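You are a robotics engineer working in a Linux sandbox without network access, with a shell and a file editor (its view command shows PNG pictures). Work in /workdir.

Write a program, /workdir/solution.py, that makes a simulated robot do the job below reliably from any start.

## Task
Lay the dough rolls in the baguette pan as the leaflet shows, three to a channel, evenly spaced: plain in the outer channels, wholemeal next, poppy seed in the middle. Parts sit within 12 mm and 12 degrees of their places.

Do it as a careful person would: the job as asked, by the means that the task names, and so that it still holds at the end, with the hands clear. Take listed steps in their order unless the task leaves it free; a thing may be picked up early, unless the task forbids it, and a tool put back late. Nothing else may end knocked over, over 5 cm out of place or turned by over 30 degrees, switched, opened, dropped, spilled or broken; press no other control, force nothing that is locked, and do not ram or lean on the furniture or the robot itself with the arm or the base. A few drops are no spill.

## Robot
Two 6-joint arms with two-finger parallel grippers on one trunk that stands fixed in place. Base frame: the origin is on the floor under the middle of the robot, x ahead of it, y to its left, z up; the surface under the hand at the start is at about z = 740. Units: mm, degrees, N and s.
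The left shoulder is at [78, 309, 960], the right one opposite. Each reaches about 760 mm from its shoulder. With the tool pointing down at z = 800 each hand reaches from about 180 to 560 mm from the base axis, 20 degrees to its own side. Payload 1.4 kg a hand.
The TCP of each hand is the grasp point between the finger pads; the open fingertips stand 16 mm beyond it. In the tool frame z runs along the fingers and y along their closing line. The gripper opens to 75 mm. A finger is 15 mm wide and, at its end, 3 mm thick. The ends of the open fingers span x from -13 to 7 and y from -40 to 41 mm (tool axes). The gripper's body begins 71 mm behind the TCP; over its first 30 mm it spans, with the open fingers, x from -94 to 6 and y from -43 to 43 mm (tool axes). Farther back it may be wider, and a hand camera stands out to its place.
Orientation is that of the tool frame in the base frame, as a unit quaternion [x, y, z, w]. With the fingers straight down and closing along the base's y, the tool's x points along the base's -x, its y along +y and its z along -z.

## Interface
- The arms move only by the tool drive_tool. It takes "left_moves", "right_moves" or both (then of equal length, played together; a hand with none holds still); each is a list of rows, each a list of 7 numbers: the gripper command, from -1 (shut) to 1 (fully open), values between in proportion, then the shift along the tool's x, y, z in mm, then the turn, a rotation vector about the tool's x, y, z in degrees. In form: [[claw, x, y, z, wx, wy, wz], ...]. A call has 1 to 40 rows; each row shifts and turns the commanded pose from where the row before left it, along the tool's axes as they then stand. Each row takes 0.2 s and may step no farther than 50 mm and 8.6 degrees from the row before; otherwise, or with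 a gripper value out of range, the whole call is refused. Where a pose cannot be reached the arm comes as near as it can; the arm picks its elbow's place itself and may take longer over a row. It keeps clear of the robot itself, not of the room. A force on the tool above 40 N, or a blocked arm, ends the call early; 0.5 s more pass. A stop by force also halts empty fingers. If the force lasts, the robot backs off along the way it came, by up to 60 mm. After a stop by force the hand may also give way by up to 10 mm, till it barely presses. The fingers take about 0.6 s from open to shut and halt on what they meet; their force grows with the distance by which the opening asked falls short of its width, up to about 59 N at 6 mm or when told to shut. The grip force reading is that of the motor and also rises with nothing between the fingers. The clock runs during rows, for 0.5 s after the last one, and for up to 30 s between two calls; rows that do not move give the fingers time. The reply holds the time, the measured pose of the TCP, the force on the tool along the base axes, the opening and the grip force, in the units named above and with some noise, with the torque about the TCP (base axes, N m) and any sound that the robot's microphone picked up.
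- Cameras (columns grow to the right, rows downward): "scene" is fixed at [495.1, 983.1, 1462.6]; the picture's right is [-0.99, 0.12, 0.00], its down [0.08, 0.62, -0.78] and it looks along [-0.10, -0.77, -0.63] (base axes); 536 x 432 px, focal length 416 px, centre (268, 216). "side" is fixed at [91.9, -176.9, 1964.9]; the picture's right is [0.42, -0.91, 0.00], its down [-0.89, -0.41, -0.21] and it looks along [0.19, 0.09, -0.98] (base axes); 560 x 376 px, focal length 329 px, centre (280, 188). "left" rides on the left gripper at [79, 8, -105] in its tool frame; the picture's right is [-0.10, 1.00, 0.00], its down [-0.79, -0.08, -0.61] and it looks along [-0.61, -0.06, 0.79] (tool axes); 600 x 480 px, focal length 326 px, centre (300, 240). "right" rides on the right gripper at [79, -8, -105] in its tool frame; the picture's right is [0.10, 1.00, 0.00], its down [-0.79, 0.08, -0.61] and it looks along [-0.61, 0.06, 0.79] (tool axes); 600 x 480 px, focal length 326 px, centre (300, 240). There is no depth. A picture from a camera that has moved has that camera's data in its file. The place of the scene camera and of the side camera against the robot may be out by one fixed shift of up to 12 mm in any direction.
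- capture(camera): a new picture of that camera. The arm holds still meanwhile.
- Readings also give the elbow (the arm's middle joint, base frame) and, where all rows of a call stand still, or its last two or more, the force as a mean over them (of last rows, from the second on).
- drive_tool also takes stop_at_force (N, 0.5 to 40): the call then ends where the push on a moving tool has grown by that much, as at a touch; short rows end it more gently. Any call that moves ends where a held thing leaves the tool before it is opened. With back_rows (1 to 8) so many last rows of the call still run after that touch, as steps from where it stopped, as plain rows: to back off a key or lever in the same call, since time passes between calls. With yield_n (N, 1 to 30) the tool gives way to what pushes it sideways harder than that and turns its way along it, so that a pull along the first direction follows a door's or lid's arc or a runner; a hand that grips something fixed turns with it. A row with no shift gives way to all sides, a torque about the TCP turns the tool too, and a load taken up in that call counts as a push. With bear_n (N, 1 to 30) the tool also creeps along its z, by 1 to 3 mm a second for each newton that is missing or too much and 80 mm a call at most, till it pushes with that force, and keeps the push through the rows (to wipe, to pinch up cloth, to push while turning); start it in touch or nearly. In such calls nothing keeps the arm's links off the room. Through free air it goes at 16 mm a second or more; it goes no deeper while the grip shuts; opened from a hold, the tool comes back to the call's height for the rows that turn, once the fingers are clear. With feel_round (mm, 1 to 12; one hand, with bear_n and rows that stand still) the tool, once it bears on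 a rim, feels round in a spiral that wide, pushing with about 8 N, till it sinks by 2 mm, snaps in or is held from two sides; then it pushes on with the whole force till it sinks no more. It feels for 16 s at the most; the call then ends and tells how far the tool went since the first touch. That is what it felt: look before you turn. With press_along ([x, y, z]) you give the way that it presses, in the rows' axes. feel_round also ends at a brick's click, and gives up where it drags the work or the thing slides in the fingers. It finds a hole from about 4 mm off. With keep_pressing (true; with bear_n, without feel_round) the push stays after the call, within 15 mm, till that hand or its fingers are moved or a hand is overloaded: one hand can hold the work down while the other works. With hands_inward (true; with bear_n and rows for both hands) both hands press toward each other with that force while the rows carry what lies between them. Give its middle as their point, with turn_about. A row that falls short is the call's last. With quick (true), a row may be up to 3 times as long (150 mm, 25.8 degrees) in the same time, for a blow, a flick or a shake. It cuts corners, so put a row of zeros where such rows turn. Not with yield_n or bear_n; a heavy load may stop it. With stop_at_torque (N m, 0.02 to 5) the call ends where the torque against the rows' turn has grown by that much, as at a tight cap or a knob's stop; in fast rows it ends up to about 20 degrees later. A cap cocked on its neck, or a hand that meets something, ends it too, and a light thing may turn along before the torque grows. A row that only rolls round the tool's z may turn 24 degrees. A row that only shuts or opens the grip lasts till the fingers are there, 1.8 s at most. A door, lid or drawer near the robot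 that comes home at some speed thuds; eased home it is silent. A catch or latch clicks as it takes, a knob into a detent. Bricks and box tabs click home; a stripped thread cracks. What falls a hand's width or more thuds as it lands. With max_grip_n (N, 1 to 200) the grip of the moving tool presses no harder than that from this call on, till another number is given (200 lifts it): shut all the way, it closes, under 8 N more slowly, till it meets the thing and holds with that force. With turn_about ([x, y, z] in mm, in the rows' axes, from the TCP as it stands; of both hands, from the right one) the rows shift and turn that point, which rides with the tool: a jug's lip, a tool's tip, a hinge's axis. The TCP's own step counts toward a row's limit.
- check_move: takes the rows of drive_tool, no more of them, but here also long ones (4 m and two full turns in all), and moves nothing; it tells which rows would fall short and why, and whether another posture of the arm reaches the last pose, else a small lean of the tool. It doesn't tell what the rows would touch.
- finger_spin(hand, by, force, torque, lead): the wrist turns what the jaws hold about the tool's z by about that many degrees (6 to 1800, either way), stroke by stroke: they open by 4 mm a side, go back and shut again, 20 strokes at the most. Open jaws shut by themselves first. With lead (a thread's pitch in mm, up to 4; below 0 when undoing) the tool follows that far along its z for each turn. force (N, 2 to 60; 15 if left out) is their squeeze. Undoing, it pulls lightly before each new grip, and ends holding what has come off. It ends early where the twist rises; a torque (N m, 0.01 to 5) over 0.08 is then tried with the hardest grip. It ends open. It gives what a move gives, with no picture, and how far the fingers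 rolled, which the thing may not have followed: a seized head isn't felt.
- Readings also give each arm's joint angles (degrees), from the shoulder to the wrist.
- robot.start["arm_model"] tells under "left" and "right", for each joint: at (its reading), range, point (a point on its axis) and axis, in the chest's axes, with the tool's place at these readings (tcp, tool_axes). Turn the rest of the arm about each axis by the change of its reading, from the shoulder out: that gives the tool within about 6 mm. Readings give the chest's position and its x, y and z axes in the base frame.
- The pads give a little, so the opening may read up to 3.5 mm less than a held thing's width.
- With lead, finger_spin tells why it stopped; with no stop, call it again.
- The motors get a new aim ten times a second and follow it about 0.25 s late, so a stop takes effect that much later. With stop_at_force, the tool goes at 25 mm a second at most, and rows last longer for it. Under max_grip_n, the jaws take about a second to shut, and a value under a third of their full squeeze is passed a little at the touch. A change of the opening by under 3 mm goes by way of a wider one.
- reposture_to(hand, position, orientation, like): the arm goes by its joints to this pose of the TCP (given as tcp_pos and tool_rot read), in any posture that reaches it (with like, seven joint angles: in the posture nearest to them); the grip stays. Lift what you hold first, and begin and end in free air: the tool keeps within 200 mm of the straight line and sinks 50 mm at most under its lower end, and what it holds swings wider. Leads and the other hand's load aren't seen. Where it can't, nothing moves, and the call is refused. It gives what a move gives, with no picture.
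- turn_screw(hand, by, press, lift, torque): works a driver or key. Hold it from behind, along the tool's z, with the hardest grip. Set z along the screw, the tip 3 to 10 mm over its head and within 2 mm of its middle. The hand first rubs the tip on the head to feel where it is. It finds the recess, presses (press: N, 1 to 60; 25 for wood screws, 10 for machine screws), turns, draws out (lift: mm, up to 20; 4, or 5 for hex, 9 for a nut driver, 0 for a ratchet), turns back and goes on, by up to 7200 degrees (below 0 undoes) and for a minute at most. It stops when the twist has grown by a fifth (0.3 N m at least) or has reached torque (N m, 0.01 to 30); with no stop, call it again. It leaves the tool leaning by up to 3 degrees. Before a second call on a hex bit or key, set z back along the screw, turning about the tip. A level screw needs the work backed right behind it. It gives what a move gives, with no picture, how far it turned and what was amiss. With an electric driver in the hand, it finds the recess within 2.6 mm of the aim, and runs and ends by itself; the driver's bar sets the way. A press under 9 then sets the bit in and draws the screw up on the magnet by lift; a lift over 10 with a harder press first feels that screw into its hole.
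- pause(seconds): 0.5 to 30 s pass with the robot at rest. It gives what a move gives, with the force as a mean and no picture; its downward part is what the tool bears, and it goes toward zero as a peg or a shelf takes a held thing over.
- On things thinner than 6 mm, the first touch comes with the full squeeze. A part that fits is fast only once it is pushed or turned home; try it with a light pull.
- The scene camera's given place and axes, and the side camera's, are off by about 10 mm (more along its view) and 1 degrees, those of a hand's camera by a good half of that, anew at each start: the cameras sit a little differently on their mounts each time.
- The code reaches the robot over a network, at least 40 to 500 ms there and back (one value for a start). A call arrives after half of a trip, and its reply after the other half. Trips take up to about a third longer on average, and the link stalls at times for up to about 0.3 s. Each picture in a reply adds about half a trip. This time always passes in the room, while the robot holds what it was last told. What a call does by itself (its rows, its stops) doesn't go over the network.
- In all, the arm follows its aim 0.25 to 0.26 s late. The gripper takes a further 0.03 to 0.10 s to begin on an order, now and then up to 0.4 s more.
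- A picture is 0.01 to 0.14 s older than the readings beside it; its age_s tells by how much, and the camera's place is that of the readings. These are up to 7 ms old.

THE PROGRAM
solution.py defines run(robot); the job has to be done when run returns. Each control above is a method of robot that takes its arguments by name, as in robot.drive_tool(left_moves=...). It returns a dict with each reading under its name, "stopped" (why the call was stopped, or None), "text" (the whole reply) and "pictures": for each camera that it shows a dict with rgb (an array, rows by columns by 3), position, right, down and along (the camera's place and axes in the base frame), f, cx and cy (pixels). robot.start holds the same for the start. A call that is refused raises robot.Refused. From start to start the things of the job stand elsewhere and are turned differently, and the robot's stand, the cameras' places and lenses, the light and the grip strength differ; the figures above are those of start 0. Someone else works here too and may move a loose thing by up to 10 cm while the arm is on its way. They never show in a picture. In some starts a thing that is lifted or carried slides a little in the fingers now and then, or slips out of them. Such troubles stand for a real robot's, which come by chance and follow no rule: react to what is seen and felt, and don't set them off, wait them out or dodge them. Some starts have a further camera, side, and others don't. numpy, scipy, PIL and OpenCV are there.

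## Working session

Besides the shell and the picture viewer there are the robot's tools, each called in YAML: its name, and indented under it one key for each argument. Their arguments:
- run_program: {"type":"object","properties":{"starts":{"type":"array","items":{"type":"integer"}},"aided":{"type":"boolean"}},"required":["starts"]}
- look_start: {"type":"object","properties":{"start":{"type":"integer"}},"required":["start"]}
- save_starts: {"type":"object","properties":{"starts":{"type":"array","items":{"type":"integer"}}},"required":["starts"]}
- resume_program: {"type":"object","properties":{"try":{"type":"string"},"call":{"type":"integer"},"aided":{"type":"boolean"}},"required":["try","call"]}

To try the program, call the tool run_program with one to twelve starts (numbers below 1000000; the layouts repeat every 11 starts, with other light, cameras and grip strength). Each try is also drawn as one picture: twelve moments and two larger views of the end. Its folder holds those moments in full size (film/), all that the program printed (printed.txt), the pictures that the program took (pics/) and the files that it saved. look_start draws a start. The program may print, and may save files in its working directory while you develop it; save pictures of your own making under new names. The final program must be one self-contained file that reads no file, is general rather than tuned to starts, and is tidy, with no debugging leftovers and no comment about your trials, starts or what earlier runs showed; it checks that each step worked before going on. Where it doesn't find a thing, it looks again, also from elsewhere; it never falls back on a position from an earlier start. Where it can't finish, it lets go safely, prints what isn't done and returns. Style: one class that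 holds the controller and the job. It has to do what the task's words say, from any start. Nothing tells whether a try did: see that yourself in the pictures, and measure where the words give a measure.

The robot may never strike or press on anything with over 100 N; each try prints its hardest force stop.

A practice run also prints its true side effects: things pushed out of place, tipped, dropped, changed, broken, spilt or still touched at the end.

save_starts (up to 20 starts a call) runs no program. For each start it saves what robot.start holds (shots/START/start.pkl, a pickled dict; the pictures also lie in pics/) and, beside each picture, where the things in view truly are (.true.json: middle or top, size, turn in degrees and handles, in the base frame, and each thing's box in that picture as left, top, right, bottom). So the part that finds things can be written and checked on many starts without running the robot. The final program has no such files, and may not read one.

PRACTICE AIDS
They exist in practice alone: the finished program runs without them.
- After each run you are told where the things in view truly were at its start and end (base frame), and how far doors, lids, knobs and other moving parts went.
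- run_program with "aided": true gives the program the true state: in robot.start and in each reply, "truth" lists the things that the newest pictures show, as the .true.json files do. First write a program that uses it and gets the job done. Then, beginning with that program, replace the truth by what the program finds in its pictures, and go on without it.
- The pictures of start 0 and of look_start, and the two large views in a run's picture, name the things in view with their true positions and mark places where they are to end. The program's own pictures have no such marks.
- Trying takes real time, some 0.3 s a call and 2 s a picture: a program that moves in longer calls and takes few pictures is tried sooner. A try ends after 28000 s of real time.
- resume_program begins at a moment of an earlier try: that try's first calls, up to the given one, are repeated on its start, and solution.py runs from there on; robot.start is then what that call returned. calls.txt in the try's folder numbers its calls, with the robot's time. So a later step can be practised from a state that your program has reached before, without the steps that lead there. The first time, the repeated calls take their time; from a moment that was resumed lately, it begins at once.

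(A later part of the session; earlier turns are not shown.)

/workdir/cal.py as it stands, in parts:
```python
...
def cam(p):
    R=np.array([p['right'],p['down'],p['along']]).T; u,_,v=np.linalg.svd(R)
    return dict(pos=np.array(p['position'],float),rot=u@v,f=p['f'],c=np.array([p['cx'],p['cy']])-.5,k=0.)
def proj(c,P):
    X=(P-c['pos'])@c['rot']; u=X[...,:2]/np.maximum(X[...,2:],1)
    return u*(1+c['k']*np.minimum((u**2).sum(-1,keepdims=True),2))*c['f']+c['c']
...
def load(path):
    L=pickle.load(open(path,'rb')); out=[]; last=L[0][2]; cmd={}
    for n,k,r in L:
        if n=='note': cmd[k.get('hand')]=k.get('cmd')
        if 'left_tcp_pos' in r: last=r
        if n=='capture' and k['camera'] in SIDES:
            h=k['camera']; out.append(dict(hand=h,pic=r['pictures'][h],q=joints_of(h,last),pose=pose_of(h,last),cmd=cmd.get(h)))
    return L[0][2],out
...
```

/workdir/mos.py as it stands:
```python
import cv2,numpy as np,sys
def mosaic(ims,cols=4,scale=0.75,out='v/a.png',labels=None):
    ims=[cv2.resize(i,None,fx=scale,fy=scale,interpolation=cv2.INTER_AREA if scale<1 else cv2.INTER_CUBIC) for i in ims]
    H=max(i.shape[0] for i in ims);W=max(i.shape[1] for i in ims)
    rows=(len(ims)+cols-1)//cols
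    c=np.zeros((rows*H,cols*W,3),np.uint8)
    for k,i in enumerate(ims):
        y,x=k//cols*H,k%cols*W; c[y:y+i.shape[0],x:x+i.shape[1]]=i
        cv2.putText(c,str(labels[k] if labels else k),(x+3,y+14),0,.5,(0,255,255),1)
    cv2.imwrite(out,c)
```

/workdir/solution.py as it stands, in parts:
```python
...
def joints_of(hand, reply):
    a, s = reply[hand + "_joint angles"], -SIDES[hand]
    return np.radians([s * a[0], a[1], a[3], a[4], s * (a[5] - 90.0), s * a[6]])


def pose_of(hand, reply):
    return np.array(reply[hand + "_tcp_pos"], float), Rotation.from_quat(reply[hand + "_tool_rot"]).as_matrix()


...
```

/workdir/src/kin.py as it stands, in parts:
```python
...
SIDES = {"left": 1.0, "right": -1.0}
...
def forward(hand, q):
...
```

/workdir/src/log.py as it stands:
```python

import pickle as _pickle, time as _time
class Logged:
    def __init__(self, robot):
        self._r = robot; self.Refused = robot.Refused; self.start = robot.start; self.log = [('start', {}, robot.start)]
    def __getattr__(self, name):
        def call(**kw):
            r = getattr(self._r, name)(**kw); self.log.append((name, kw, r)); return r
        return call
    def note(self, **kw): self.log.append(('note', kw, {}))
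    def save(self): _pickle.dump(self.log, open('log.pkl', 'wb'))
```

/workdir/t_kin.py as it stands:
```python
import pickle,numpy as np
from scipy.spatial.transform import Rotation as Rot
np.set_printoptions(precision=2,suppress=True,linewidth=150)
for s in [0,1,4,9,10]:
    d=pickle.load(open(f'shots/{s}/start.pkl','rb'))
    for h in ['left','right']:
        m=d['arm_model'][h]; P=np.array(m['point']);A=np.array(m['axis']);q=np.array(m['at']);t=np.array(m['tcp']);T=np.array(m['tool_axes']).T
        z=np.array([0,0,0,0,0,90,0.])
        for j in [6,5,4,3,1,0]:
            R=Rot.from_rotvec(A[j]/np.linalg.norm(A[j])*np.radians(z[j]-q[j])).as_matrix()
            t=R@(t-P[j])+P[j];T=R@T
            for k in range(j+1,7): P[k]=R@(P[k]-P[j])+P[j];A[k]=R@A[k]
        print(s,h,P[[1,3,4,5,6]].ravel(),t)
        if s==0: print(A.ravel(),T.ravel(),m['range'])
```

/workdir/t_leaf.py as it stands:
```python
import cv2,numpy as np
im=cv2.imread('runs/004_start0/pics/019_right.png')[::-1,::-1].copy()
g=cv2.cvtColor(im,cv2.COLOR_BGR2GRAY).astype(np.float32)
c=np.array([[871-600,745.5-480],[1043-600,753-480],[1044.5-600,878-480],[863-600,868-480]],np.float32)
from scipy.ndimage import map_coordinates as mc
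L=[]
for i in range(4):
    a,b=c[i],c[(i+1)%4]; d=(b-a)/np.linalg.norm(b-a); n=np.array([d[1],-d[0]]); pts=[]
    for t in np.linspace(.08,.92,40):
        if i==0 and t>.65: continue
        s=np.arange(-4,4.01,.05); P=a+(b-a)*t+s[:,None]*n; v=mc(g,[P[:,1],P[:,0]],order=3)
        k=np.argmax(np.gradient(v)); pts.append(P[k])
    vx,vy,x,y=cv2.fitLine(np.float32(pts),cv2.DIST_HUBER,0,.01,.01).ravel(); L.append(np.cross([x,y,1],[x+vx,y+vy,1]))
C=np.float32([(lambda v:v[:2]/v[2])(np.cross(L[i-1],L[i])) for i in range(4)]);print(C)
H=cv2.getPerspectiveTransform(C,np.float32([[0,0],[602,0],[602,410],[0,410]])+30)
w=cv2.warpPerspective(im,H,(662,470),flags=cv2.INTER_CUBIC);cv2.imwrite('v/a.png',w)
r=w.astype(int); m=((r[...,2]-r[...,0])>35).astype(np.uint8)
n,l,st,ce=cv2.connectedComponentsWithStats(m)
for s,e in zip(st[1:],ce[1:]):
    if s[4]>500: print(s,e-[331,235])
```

View /workdir/v/a.png

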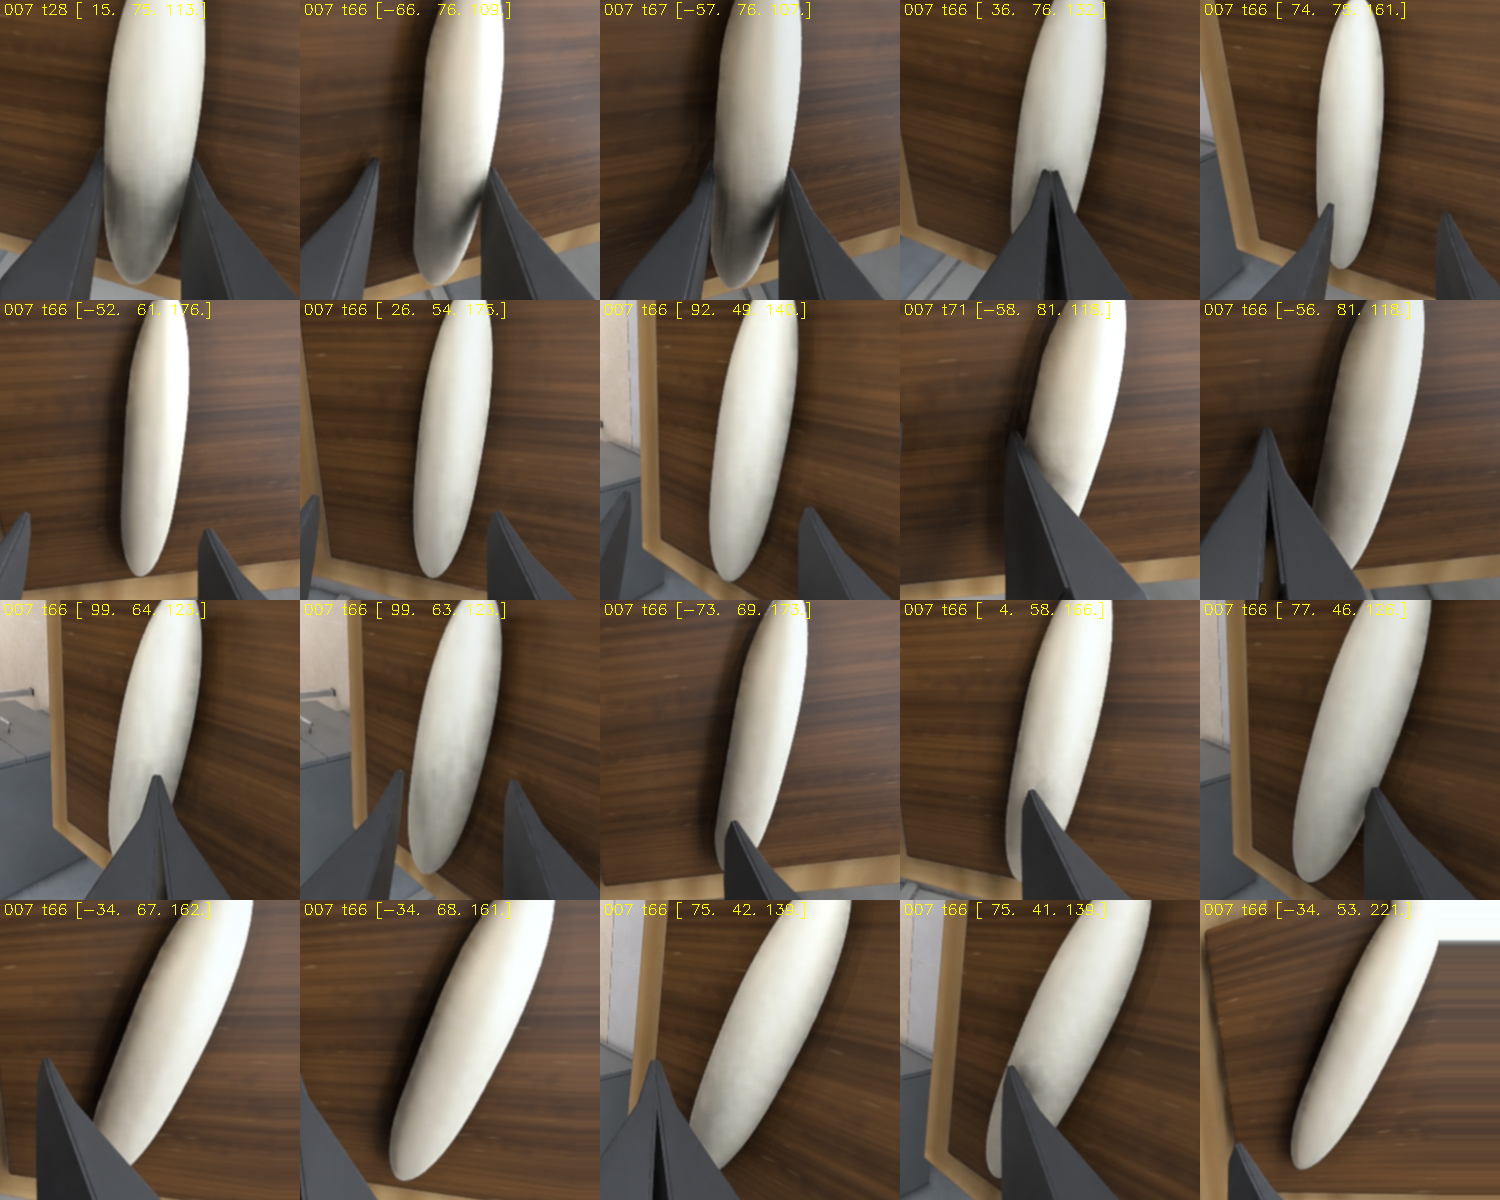

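```bash
cd /workdir; cat > t_a.py <<'E'
from cal import *
from mos import mosaic
st,S=load('runs/005_start7/log.pkl')
g=lambda im:np.clip((im[...,::-1]/255.)**.7*270,0,255).astype(np.uint8)
mosaic([g(S[i]['pic']['rgb'][:330]) for i in (16,17,19,20,43,44,45,46,47)],cols=3,scale=.9,out='v/a.png',labels=(16,17,19,20,43,44,45,46,47))
C=pickle.load(open('cams7.pkl','rb')); print(len(S),len(C),[ [i for i,t in enumerate(S) if np.allclose(t['q'],s['q'])] for s,c in C])
E
python t_a.py
```

```text
50 22 [[0], [3], [4], [5], [6], [7], [8], [9], [10], [23], [24], [27], [28], [29], [30], [31], [32], [33], [34], [35], [46], [49]]
```

View /workdir/v/a.png

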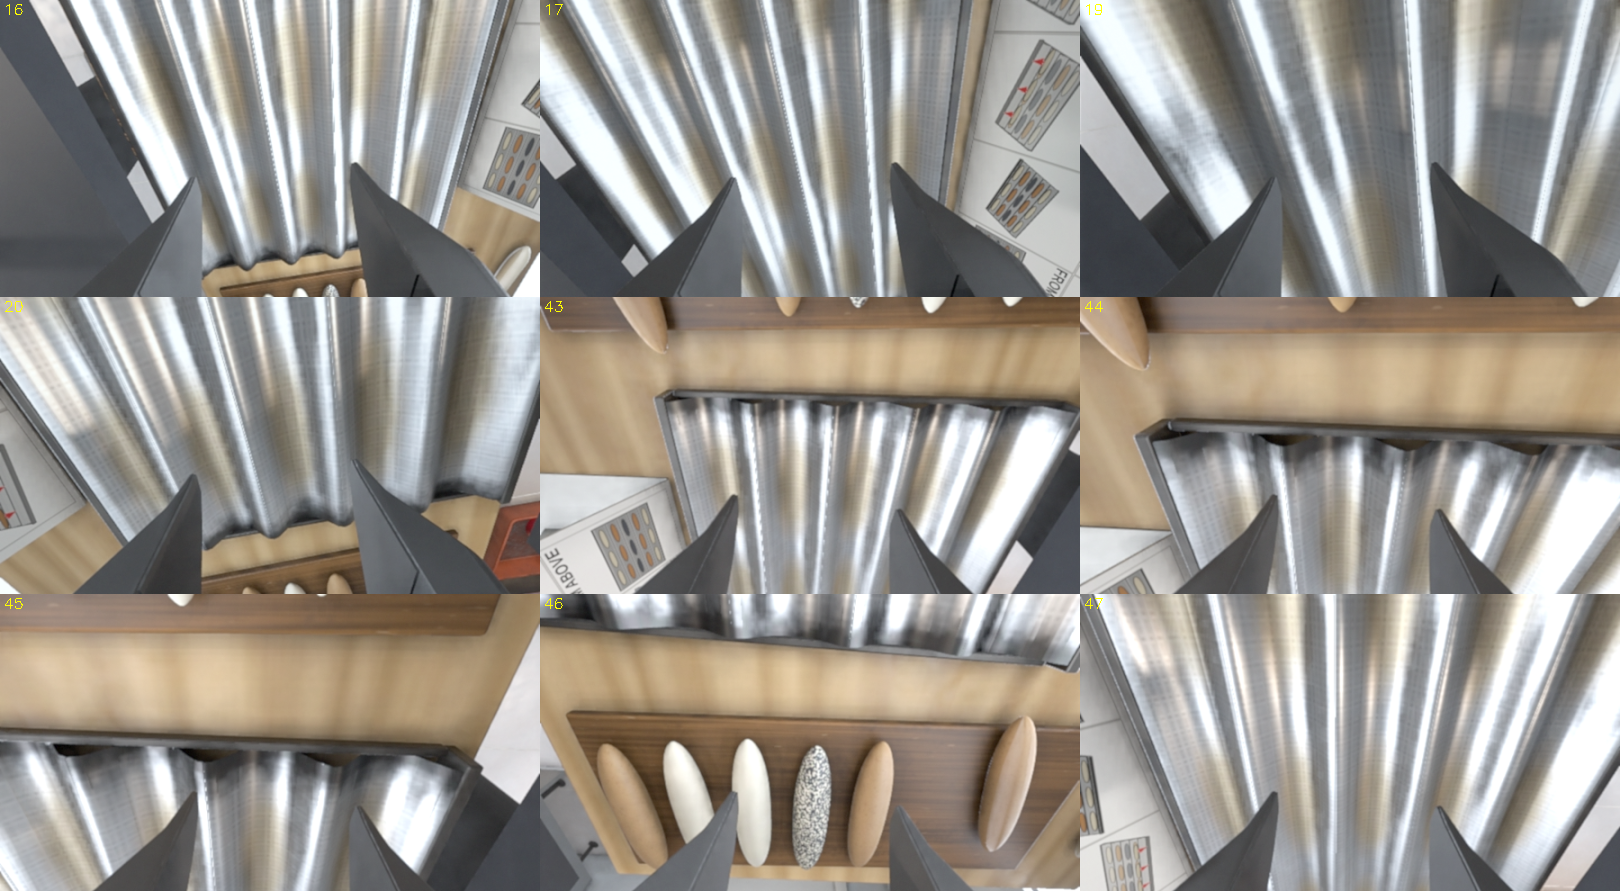

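```bash
cd /workdir; cat > t_a.py <<'E'
from cal import *
from mos import mosaic
C=pickle.load(open('cams7.pkl','rb'))
idx=[0,3,4,5,6,7,8,9,10,23,24,27,28,29,30,31,32,33,34,35,46,49]
g=lambda im:np.clip((im[...,::-1]/255.)**.6*270,0,255).astype(np.uint8)
def line(im,c,a,b,col,K,o):
    t=np.linspace(0,1,max(2,int(np.linalg.norm(np.subtract(a,b))/6)))[:,None]; P=np.array(a)*(1-t)+np.array(b)*t+[380,95,740]
    P=P[((P-c['pos'])@c['rot'])[:,2]>20]
    for p in (proj(c,P)-o+.5)*K-.5: cv2.circle(im,(int(round(p[0])),int(round(p[1]))),1,col,-1)
ims=[]
for i,box in ((46,(0,0,600,110)),(49,(0,0,600,130)),(23,(0,0,600,130))):
    s,c=C[idx.index(i)]; K=2.6; o=np.array(box[:2]); im=cv2.resize(g(s['pic']['rgb'][box[1]:box[3],box[0]:box[2]]),None,fx=K,fy=K,interpolation=cv2.INTER_CUBIC)
    for sy in(1,-1):
        line(im,c,(-205,sy*301,0),(205,sy*301,0),(0,0,255),K,o); line(im,c,(-205,sy*301,10),(205,sy*301,10),(0,255,0),K,o)
        line(im,c,(sy*205,-301,34),(sy*205,301,34),(0,255,255),K,o)
    for x in(-117,-39,39,117): line(im,c,(x,-295,30),(x,295,30),(255,0,255),K,o)
    ims.append(im)
mosaic(ims,cols=1,scale=1)
mosaic([g(C[idx.index(i)][0]['pic']['rgb']) for i in (0,9,10,23,24,33,34,49)],cols=4,scale=.6,out='v/b.png',labels=(0,9,10,23,24,33,34,49))
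E
python t_a.py
```

```text
(no output)
```

View /workdir/v/a.png

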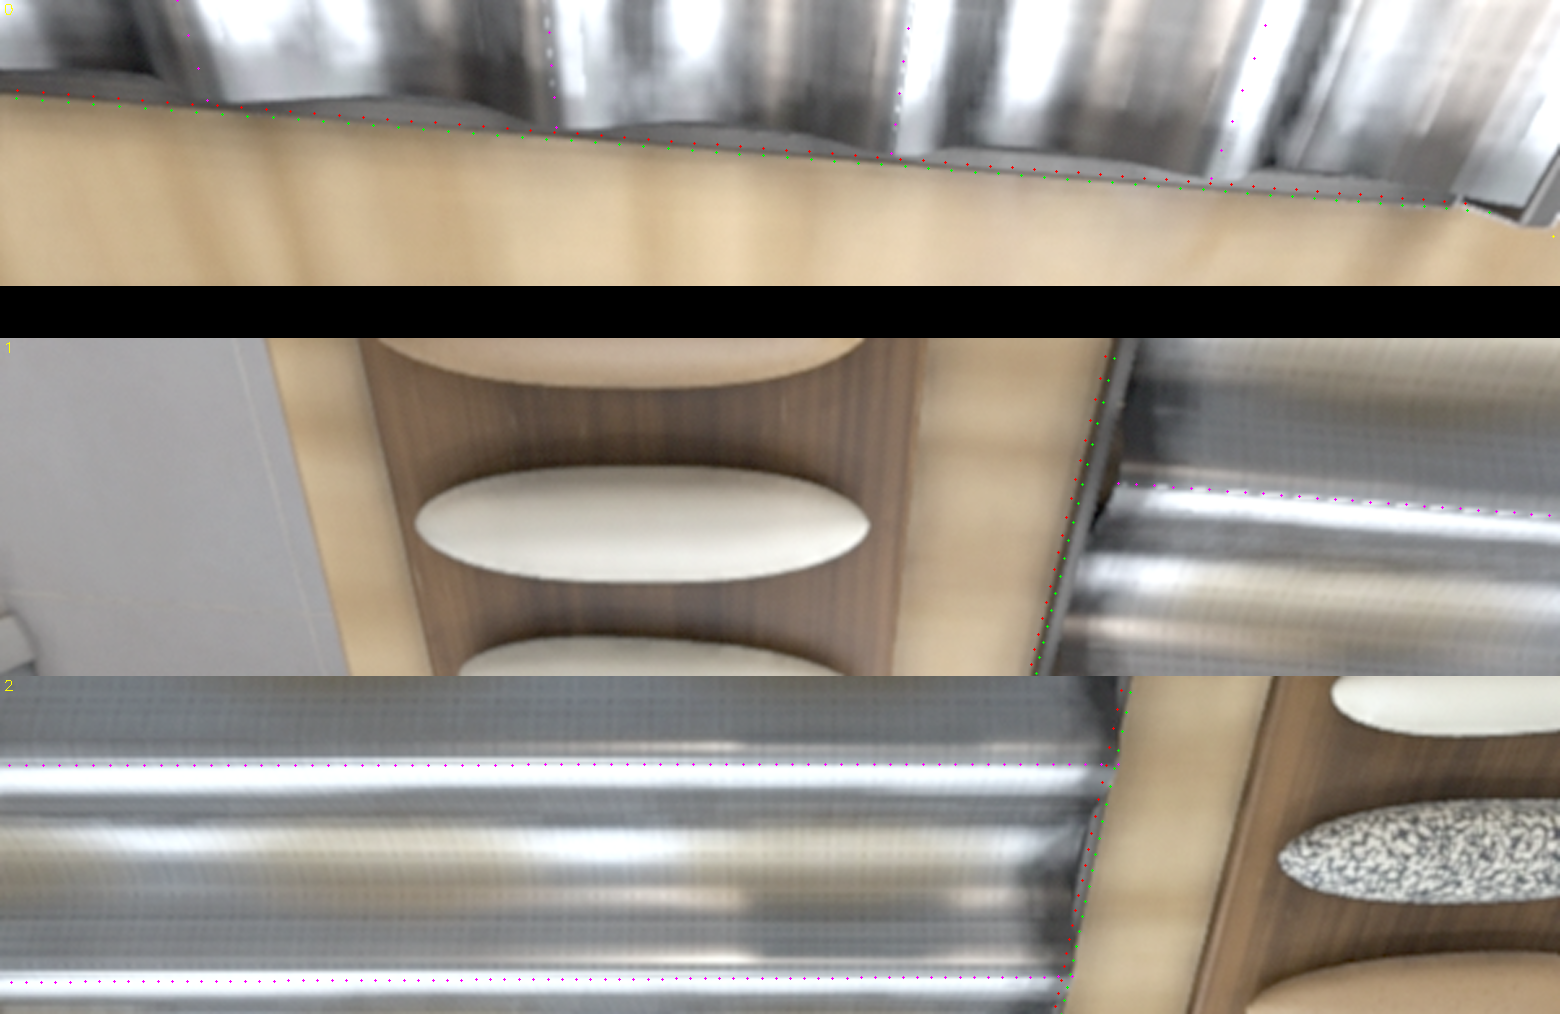

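```bash
cd /workdir; cat > t_a.py <<'E'
from cal import *
from mos import mosaic
C=pickle.load(open('cams7.pkl','rb'))
st,S=load('runs/005_start7/log.pkl')
OFF={'right':np.radians([0.2,0.4,0,-.15,1,3]),'left':np.radians([-1,1.8,-1.9,2.2,.4,4.3])}
M={}
for h in SIDES:
    P=[];Rs=[]
    for s,c in C:
        if s['hand']==h:
            p,R=forward(h,s['q']+OFF[h]); P.append((c['pos']-p)@R); Rs.append(R.T@c['rot'])
    M[h]=(np.mean(P,0),Rotation.from_matrix(Rs).mean().as_matrix()); print(h,M[h][0],np.std(P,0))
ims=[];lab=[]
for i in (15,16,17,18,19,20,21,22,41,42,43,44,45,47,48):
    s=S[i]; h=s['hand']; p,R=forward(h,s['q']+OFF[h]); c=dict(cam(s['pic']),pos=p+R@M[h][0],rot=R@M[h][1])
    X,Y=np.meshgrid(np.arange(-220,220,.3),np.linspace(-300,300,75)); W=np.stack([X+380,Y+95,X*0+770],-1)
    u=proj(c,W).astype(np.float32); u[((W-c['pos'])@c['rot'])[...,2]<20]=-5
    im=cv2.remap(s['pic']['rgb'],u[...,0],u[...,1],cv2.INTER_CUBIC)[...,::-1].copy()
    for x in(-205,-117,-39,39,117,205): im[::8,int((x+220)/.3)]=(0,0,255)
    ims.append(im); lab.append(f'{i} {c["pos"].round()}')
mosaic(ims,cols=1,scale=1,labels=lab)
E
python t_a.py
```

```text
left [  78.2    5.5 -109.5] [3.4 2.3 3.9]
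right [  86.   -11.1 -100.5] [1.1 2.7 1.1]
```

View /workdir/v/a.png

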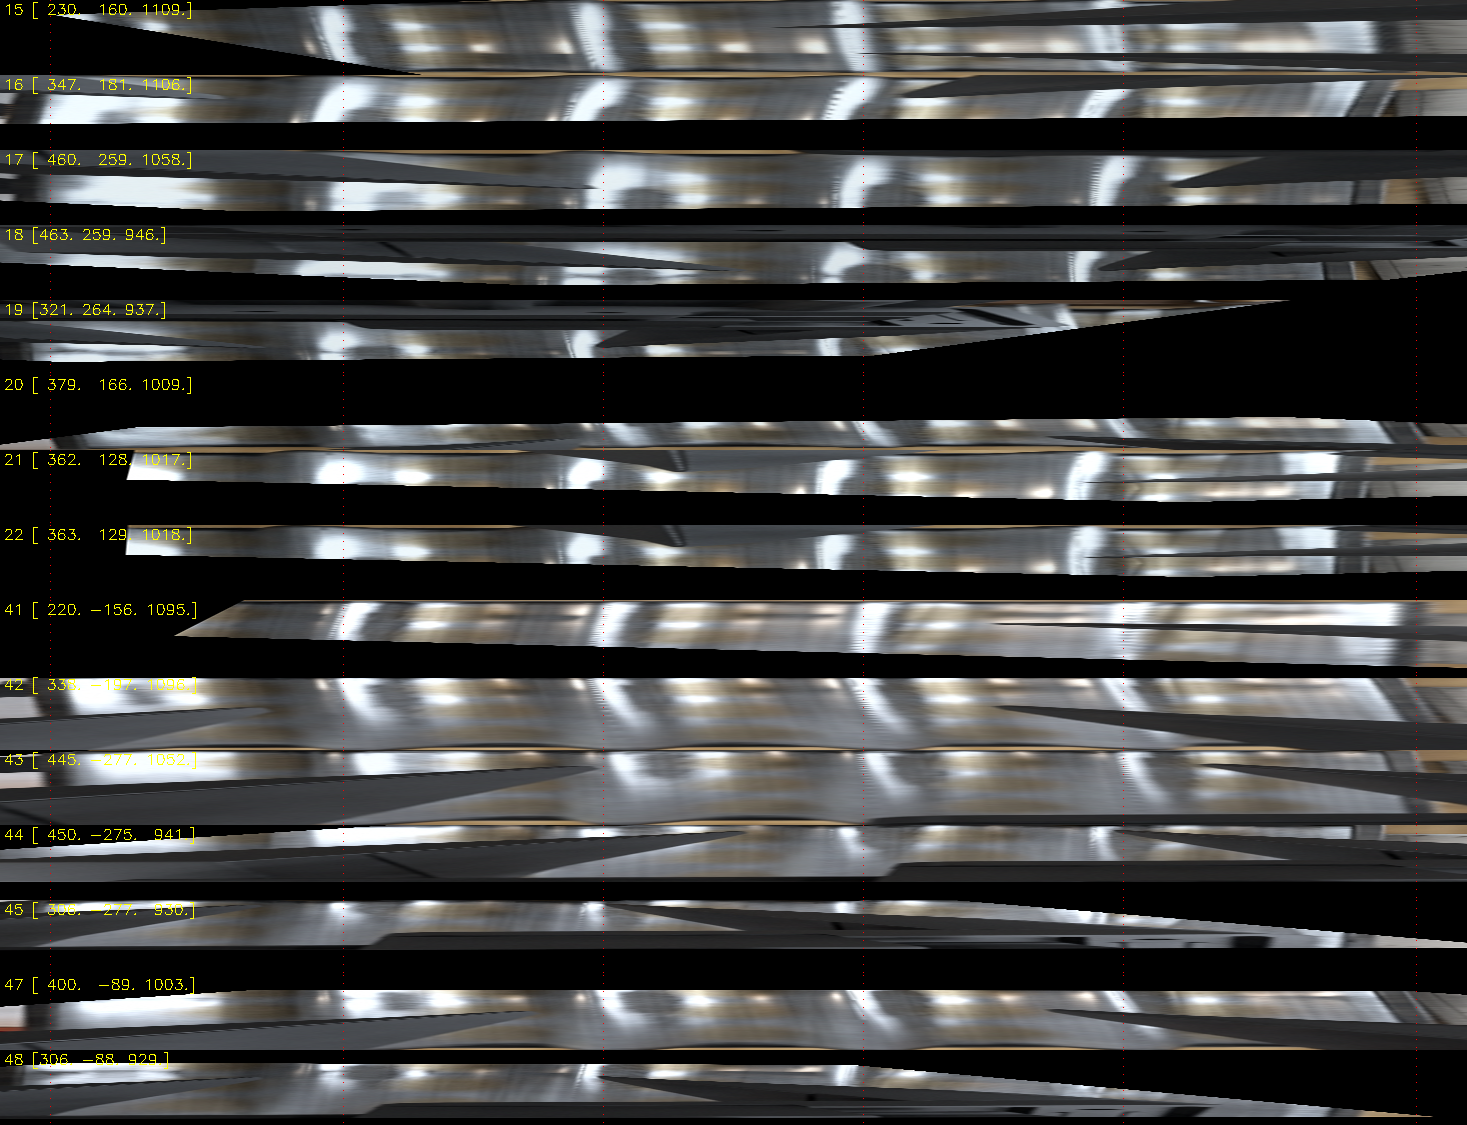

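```bash
mkdir -p /workdir/old && cd /workdir && mv exp[1-5].py exparm.py t_kin.py t_leaf.py old/ && cat > src/geo.py <<'E'
from types import SimpleNamespace

import cv2
import numpy as np
from scipy.spatial.transform import Rotation

X, Y, Z = 0, 1, 2
DEG = np.pi / 180

# The arms. Joints: swing, shoulder, elbow, wrist pitch, wrist yaw, tool roll.
SIDES = {"left": 1.0, "right": -1.0}
SHOULDER = np.array([60.0, 300.0, 960.0])
SHOULDER_OUT, UPPER_ARM, FOREARM, WRIST, TOOL = 20.0, 264.0, (-60.0, 0.0, 245.0), 74.0, (44.0, 0.0, 166.3)
JOINT_LOW = np.array([-140, -80, 20, -84, -80, -110]) * DEG
JOINT_HIGH = np.array([140, 112, 170, 84, 80, 110]) * DEG
JOINT_PLAY = np.array([0.3, 0.9, 0.9, 1.0, 0.3, 0.7]) * DEG


def shift(x=0.0, y=0.0, z=0.0):
    """Pure translations as 4 x 4 poses; like all the geometry here it broadcasts over arrays."""
    x, y, z = np.broadcast_arrays(x, y, z)
    pose = np.zeros(x.shape + (4, 4)) + np.eye(4)
    pose[..., X, 3], pose[..., Y, 3], pose[..., Z, 3] = x, y, z
    return pose


def spin(axis, angle):
    """Pure rotations about a coordinate axis."""
    pose = np.zeros(np.shape(angle) + (4, 4)) + np.eye(4)
    i, j = (axis + 1) % 3, (axis + 2) % 3
    pose[..., i, i] = pose[..., j, j] = np.cos(angle)
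    pose[..., j, i], pose[..., i, j] = np.sin(angle), -np.sin(angle)
    return pose


def pose_from(values):
    """The pose for [x, y, z, yaw, pitch, roll]."""
    x, y, z, yaw, pitch, roll = np.moveaxis(np.asarray(values, float), -1, 0)
    return shift(x, y, z) @ spin(Z, yaw) @ spin(Y, pitch) @ spin(X, roll)


def values_of(pose):
    return np.r_[pose[:3, 3], Rotation.from_matrix(pose[:3, :3]).as_euler("ZYX")]


def carry(pose, points):
    return points @ np.swapaxes(pose[..., :3, :3], -1, -2) + pose[..., None, :3, 3]


def step_between(start, end):
    """Shift and rotation vector (degrees) from one pose to another, in the axes of the first."""
    step = np.linalg.inv(start) @ end
    return np.r_[step[:3, 3], Rotation.from_matrix(step[:3, :3]).as_rotvec(degrees=True)]


def blend(start, end, share):
    step = step_between(start, end) * share
    pose = shift(*step[:3])
    pose[:3, :3] = Rotation.from_rotvec(step[3:], degrees=True).as_matrix()
    return start @ pose


def pointing_down(yaw=0.0, lean=0.0, pitch=0.0):
    """The tool turned by yaw from straight down, then leant about its x and pitched about its y."""
    return spin(Z, yaw) @ spin(Y, np.pi) @ spin(X, lean) @ spin(Y, pitch)


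def forward(hand, joints):
    q = np.moveaxis(joints, -1, 0)
    return (shift(*SHOULDER * [1, SIDES[hand], 1]) @ spin(Z, q[0]) @ shift(SHOULDER_OUT) @ spin(Y, q[1])
            @ shift(z=UPPER_ARM) @ spin(Y, q[2]) @ shift(*FOREARM) @ spin(Y, q[3]) @ shift(z=WRIST)
            @ spin(X, q[4]) @ spin(Z, q[5]) @ shift(*TOOL))


def inverse(hand, pose):
    """The joints for tool poses, NaN where the arm is too short."""
    x, y, z = np.moveaxis((pose @ shift(*-np.array(TOOL)))[..., :3, 3] - SHOULDER * [1, SIDES[hand], 1], -1, 0)
    swing = np.arctan2(y, x)
    m = spin(Z, -swing) @ pose
    pitch = np.arctan2(m[..., 0, 2], m[..., 2, 2]) % (2 * np.pi)
    out, up = np.hypot(x, y) - SHOULDER_OUT - WRIST * np.sin(pitch), z - WRIST * np.cos(pitch)
    fore = np.linalg.norm(FOREARM)
    cosine = (out ** 2 + up ** 2 - UPPER_ARM ** 2 - fore ** 2) / (2 * UPPER_ARM * fore)
    bend = np.arccos(np.where(np.abs(cosine) < 1, cosine, np.nan))
    shoulder = np.arctan2(out, up) - np.arctan2(fore * np.sin(bend), UPPER_ARM + fore * cosine)
    elbow = bend - np.arctan2(FOREARM[X], FOREARM[Z])
    return np.stack([swing, shoulder, elbow, pitch - shoulder - elbow, -np.arcsin(np.clip(m[..., 1, 2], -1, 1)),
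                     np.arctan2(m[..., 1, 0], m[..., 1, 1])], -1)


def joint_margin(joints):
    """How far the joints are from their nearest limit; negative where they are beyond it or NaN."""
    return np.nan_to_num(np.minimum(joints - JOINT_LOW, JOINT_HIGH - joints).min(-1), nan=-1.0)


def read_joints(hand, reply):
    angles, mirror = reply[hand + "_joint angles"], -SIDES[hand]
    return np.array([mirror * angles[0], angles[1], angles[3], angles[4], mirror * (angles[5] - 90),
                     mirror * angles[6]]) * DEG


def read_pose(hand, reply):
    pose = shift(*reply[hand + "_tcp_pos"])
    pose[:3, :3] = Rotation.from_quat(reply[hand + "_tool_rot"]).as_matrix()
    return pose


def rows_along(hand, path, claw, stride=45.0):
    """Rows for drive_tool that follow a list of joint sets, straight in joint space."""
    rows = []
    for start, end in zip(path, path[1:]):
        count = 1
        while True:
            poses = forward(hand, np.linspace(start, end, count + 1))
            steps = np.array([step_between(a, b) for a, b in zip(poses, poses[1:])])
            excess = max(np.linalg.norm(steps[:, :3], axis=1).max() / stride,
                         np.linalg.norm(steps[:, 3:], axis=1).max() / 8.4)
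            if excess <= 1:
                break
            count = max(count + 1, int(count * excess))
        rows += [[claw, *step] for step in steps.tolist()]
    return rows
E
cat > exp6.py <<'E'
np.set_printoptions(precision=1,suppress=True,linewidth=170)
class Arm:
    def __init__(s,robot):
        s.r=robot; s.last=robot.start; s.cmd={h:read_joints(h,robot.start) for h in SIDES}; s.gap={h:75 for h in SIDES}
    def go(s,h,qs,gap=None,rest=2,**kw):
        if gap is not None: s.gap[h]=gap
        claw=s.gap[h]/37.5-1; q0=now=read_joints(h,s.last); path=[s.cmd[h]]
        for q in qs:
            path.append(q+JOINT_PLAY*np.clip((q-now)/(.3*DEG),-1,1)); now=q
        rows=rows_along(h,path,claw)+[[claw,0,0,0,0,0,0]]*rest; s.cmd[h]=path[-1]
        for i in range(0,len(rows),40): s.last=s.r.drive_tool(**{h+'_moves':rows[i:i+40]},**kw)
        s.r.note(hand=h,cmd=s.cmd[h],goal=now,prev=q0,path=path)
        if s.last['stopped'] or 'out of reach' in s.last['text']:
            s.cmd[h]=read_joints(h,s.last); print(h,s.last['stopped'],[l for l in s.last['text'].split('\n') if 'reach' in l][:1])
    def to(s,h,T,**kw):
        q=inverse(h,T)
        if joint_margin(q)<0: print('no ik',h,T[:3,3],q/DEG); return False
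        s.go(h,[q],**kw); return True
def run(robot):
    robot=Logged(robot); A=Arm(robot)
    pan=np.array([t for t in robot.start['truth'] if 'pan' in t['name']][0]['centre'],float)
    park=lambda sg:np.array([55*sg,-10,95,80,0,0])*DEG
    try:
        for h,sg in SIDES.items(): A.go(h,[park(sg)])
        for h,sg in SIDES.items():
            P=lambda x,y,z,yaw,lean=0,pitch=0:shift(x,y,z)@pointing_down(yaw*sg*DEG,lean*sg*DEG,pitch*DEG)
            px,py=pan[:2]
            V=[(P(330,380*sg,1030,-80),75),(P(300,330*sg,1040,0),40),(P(400,330*sg,1020,85),0),(P(400,py+480*sg,1000,85),75),
               (P(530,py+450*sg,1000,0,0,-15),75),(P(560,py+440*sg,950,88,0,0),75),(P(600,py+380*sg,930,-75,0,0),75),
               (P(px,py+430*sg,860,88),55),(P(px-100,py+430*sg,850,88),55),(P(px+80,py+430*sg,850,88),55),
               (P(px+78,py+190*sg,850,88),33),(P(px-78,py+190*sg,820,88),33),(P(px,py+190*sg,850,-90),33),(P(px,py,850,-90),33),(P(px+78,py,900,-90),75),(P(330,py+250*sg,1020,-88),75)]
            for i,(T,g) in enumerate(V):
                if i in(5,6):
                    for lean in range(10,50,5):
                        T2=T@spin(X,-lean*DEG*np.sign(T[0,1]))
                        if joint_margin(inverse(h,T2))>3*DEG: T=T2; break
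                if A.to(h,T,gap=g,rest=3): robot.capture(camera=h)
            A.go(h,[park(sg)])
        robot.capture(camera='scene')
        if PROBE:
          for h in ('left',):
            q0=A.cmd[h]
            for y in (-60,40,140,240,300,360,420,500):
              out=[]
              for yaw in (-90,90):
                for lean in (-15,0,15):
                  best=None
                  for x in range(230,100,-10):
                    T=shift(x,y,772)@spin(Y,lean*DEG)@pointing_down(yaw*DEG); q=inverse(h,T)
                    if joint_margin(q)<0: best=f'{x+10}j'; break
                    t=robot.check_move(**{h+'_moves':[[0,*step_between(forward(h,q0),forward(h,q))]]})['text']
                    if 'every row' not in t: best=f'{x+10}'; why=t; break
                  out.append(best)
              print(y,out)
            print(why)
    finally: robot.save()
PROBE=True
E
cat src/geo.py src/log.py exp6.py > solution.py; python - <<'E'
from solution import *
q=np.array([.3,.2,1.4,1.,.2,-.5]); print(inverse('left',forward('left',q))-q, pointing_down())
T=shift(560,440,950)@pointing_down(88*DEG); print(T@spin(X,-20*DEG*np.sign(T[0,1])))
E
```

```text
[ 0.  0. -0.  0.  0.  0.] [[-1.  0.  0.  0.]
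 [ 0.  1.  0.  0.]
 [-0.  0. -1.  0.]
 [ 0.  0.  0.  1.]]
[[ -0.   -0.9   0.3 560. ]
 [ -1.    0.   -0.  440. ]
 [ -0.   -0.3  -0.9 950. ]
 [  0.    0.    0.    1. ]]
```

run_program:
  starts: [3]
  aided: true

```text
start 3: the program ran to its end; ended at 98 s after 127 calls; force stops 0; side effects: none; picture: runs/012_start3/film.png
truly, at the start (base frame, mm): five channel baguette pan middle [330.0, 45.0, 757.0], turned -90.0 degrees; plain dough roll middle [159.0, 507.0, 767.0], turned -88.0 degrees; poppy seed dough roll middle [217.0, 506.0, 767.0], turned -91.0 degrees; wholemeal dough roll middle [276.0, 512.0, 767.0], turned -88.0 degrees; plain dough roll middle [334.0, 515.0, 767.0], turned -88.0 degrees; wholemeal dough roll middle [666.0, 326.0, 756.0], turned 14.0 degrees; wholemeal dough roll middle [683.0, 465.0, 755.0], turned 98.0 degrees; plain dough roll middle [448.0, 519.0, 767.0], turned -48.0 degrees; poppy seed dough roll middle [569.0, 512.0, 767.0], turned -89.0 degrees; wholemeal dough roll middle [195.0, -386.0, 767.0], turned -94.0 degrees; plain dough roll middle [253.0, -387.0, 767.0], turned -93.0 degrees; plain dough roll middle [312.0, -388.0, 767.0], turned -96.0 degrees; poppy seed dough roll middle [363.0, -459.0, 767.0], turned 87.0 degrees; wholemeal dough roll middle [429.0, -396.0, 767.0], turned -95.0 degrees; plain dough roll middle [527.0, -463.0, 767.0], turned 33.0 degrees; wholemeal dough roll middle [675.0, -294.0, 755.0], turned 127.0 degrees
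truly, at the end (base frame, mm): five channel baguette pan middle [330.0, 45.0, 757.0], turned -90.0 degrees; plain dough roll middle [159.0, 507.0, 767.0], turned -88.0 degrees; poppy seed dough roll middle [217.0, 506.0, 767.0], turned -91.0 degrees; wholemeal dough roll middle [276.0, 512.0, 767.0], turned -88.0 degrees; plain dough roll middle [334.0, 515.0, 767.0], turned -88.0 degrees; wholemeal dough roll middle [666.0, 326.0, 756.0], turned 14.0 degrees; wholemeal dough roll middle [683.0, 465.0, 755.0], turned 98.0 degrees; plain dough roll middle [448.0, 519.0, 767.0], turned -48.0 degrees; poppy seed dough roll middle [569.0, 512.0, 767.0], turned -89.0 degrees; wholemeal dough roll middle [195.0, -386.0, 767.0], turned -94.0 degrees; plain dough roll middle [253.0, -387.0, 767.0], turned -93.0 degrees; plain dough roll middle [312.0, -388.0, 767.0], turned -96.0 degrees; poppy seed dough roll middle [363.0, -459.0, 767.0], turned 87.0 degrees; wholemeal dough roll middle [429.0, -396.0, 767.0], turned -95.0 degrees; plain dough roll middle [527.0, -463.0, 767.0], turned 33.0 degrees; wholemeal dough roll middle [675.0, -294.0, 755.0], turned 127.0 degrees
no ik left [ 330.  380. 1030.] [ 7.5  2.6 90.5 86.9  0.  87.5]
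no ik left [ 300.  330. 1040.] [ 6.   4.3 86.4 89.3  0.   6. ]
no ik left [ 400.  330. 1020.] [ 12.1  18.7  73.6  87.7  -0.  -72.9]
no ik left [ 400.  525. 1000.] [ 38.   42.9  40.7  96.4  -0.  -47. ]
no ik left [ 530.  495. 1000.] [22.6  nan  nan  nan  5.7 21.9]
no ik left [ 330.  295. 1020.] [-10.2   1.4  94.1  84.5   0.   77.8]
no ik right [ 330. -380. 1030.] [ -7.5   2.6  90.5  86.9  -0.  -87.5]
no ik right [ 300. -330. 1040.] [-6.   4.3 86.4 89.3 -0.  -6. ]
no ik right [ 400. -330. 1020.] [-12.1  18.7  73.6  87.7   0.   72.9]
no ik right [ 400. -435. 1000.] [-27.5  26.9  66.7  86.5   0.   57.5]
no ik right [ 530. -405. 1000.] [-12.6   nan   nan   nan  -3.2 -12.2]
no ik right [ 252. -145.  820.] [ 29.8   2.4 141.8  35.8   0.  117.8]
no ik right [408.  45. 900.] [ 48.2   nan   nan   nan  -0.  -41.8]
no ik right [ 330. -205. 1020.] [ 27.1   7.8  87.1  85.1  -0.  -60.9]
-60 ['240', '240', '220', '240j', '240j', '240j']
40 ['240', '240', '220', '240j', '240j', '240j']
140 ['240', '240', '220', '240j', '240j', '240j']
240 ['240', '240', '220', '240j', '240', '230']
300 ['240j', '240', '220', '240j', '240', '220']
360 ['240j', '240', '220', '240', '240', '220']
420 ['240j', '240j', '220j', '240', '240', '220']
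500 ['240j', '240j', '240j', None, None, None]
left hand would fall short: row 1 (row 1: the arm would meet the robot's body; short by 71.0 mm and 10.0 degrees; no clear posture reaches the last pose from here; it does with the tool turned by [-10.0, 11.0, 3.0] degrees about the base axes)
```

```bash
cd /workdir; cat > t_a.py <<'E'
from cal import *
from mos import mosaic
ims=[]
L=pickle.load(open('runs/012_start3/log.pkl','rb'))
P=[[r for n,k,r in L if n=='capture' and k['camera']=='scene'][0]['pictures']['scene']]+[pickle.load(open(f'shots/{s}/start.pkl','rb'))['pictures'][c] for s,c in((3,'side'),(14,'side'),(0,'scene'),(4,'scene'),(9,'scene'))]
for p in P:
    c=cam(p); im=np.clip((p['rgb'][...,::-1]/255.)**.55*270,0,255).astype(np.uint8).copy(); print(c['pos'])
    for z,col in((893,(0,0,255)),(833,(0,255,0))):
      for a,b in(((140,-380),(140,380)),((140,380),(-120,380)),((140,-380),(-120,-380))):
        W=np.c_[np.linspace(a,b,25),np.full(25,z)]
        for u in proj(c,W): cv2.circle(im,(int(u[0]),int(u[1])),1,col,-1)
    ims.append(im)
mosaic(ims,cols=3,scale=.95)
for n,k,r in L:
    if n=='check_move': 
        if 'every' not in r['text']: print(r['text'][36:230])
E
python t_a.py | cut -c1-200 | awk 'NR<7 || NR%4==0'
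```

```text
[  71.1  796.5 1632.2]
[ 472.9 -288.4 1951.4]
[  58.2 -257.1 1927.5]
[ 495.1  983.1 1462.6]
[ 455.1  943.6 1500.6]
[ 596.4  902.1 1534.8]
ow 1: the arm would meet the robot's body; short by 82.0 mm and 19.0 degrees; another posture of the arm reaches the last pose)
ow 1: the arm would meet the robot's body; short by 265.0 mm and 75.0 degrees; no clear posture reaches the last pose from here; it does with the tool turned by [0.0, 15.0, 0.0] degrees about th
ow 1: the arm would meet the robot's body; short by 91.0 mm and 35.0 degrees; no clear posture reaches the last pose from here; it does with the tool turned by [0.0, 15.0, 0.0] degrees about the
ow 1: the arm would meet the robot's body; short by 128.0 mm and 14.0 degrees; another posture of the arm reaches the last pose)
ow 1: the arm would meet the robot's body; short by 119.0 mm and 15.0 degrees; no clear posture reaches the last pose from here; it does with the tool turned by [-10.0, 11.0, 3.0] degrees about 
ow 1: the arm would meet the robot's body; short by 59.0 mm and 7.0 degrees; another posture of the arm reaches the last pose)
ow 1: the arm would meet the robot's body; short by 71.0 mm and 10.0 degrees; no clear posture reaches the last pose from here; it does with the tool turned by [-10.0, 11.0, 3.0] degrees about t
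```

View /workdir/v/a.png

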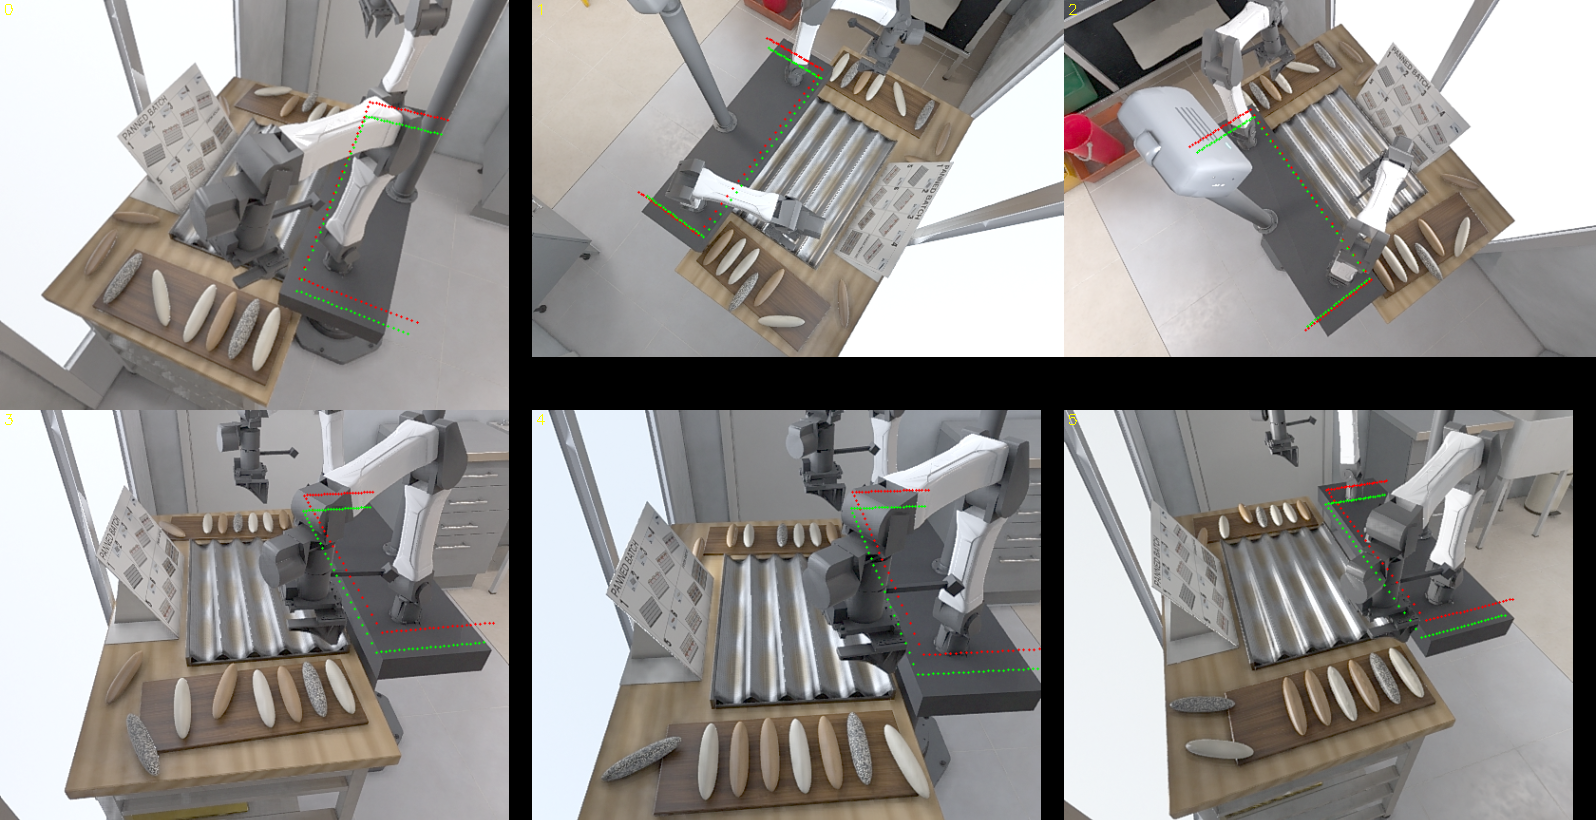

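```bash
cd /workdir; python - <<'E'
s=open('exp6.py').read(); open('arm.py','w').write(s[:s.index('def run')])
E
cat > exp7.py <<'E'
import re
def run(robot):
    robot=Logged(robot); A=Arm(robot)
    park=lambda sg:np.array([55*sg,-10,95,80,0,0])*DEG
    A.go('right',[park(-1)]); h='left'
    def probe(y,yaw,lean,pitch,g,z=766):
        R=spin(Y,lean*DEG)@pointing_down(yaw*DEG,0,pitch*DEG)
        T0=shift(330,y,z)@R; q=inverse(h,T0)
        if joint_margin(q)<-8*DEG: return 'J'
        P=forward(h,np.linspace(A.cmd[h],q,5)); rows=[[g/37.5-1,*step_between(a,b)] for a,b in zip(P,P[1:])]+[[g/37.5-1,*step_between(T0,shift(130,y,z)@R)]]
        t=robot.check_move(left_moves=rows)['text']
        if 'every row' in t: return 'ok'
        m=re.search(r'row 5: (.*?); short by ([\d.]+) mm and ([\d.]+)',t)
        if not m or 'row 4' in t: return '?'
        return f"{130+float(m[2]):.0f}{'' if 'body' in m[1] else 'j'}{'' if float(m[3])<1 else '/'+m[3][:-2]}"
    try:
      for g in (75,40):
        A.to(h,shift(380,250,900)@pointing_down(0),gap=g,rest=4)
        for y in ((-60,45,140,235,300,400,507) if g==40 else (45,235)):
            for yaw in(-90,90):
                for pitch in ((0,-30,25) if g==40 and y in(45,235) else (0,)):
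                    print(g,y,yaw,pitch,[probe(y,yaw,l,pitch,g) for l in(0,10,20,25,30,35,40,50)])
      for yaw in (-90,-45,0): print('z',yaw,[probe(140,yaw,0,0,40,z) for z in (760,800,840,880,920,960)])
    finally: robot.save()
E
cat src/geo.py src/log.py arm.py exp7.py > solution.py
```

```text
(no output)
```

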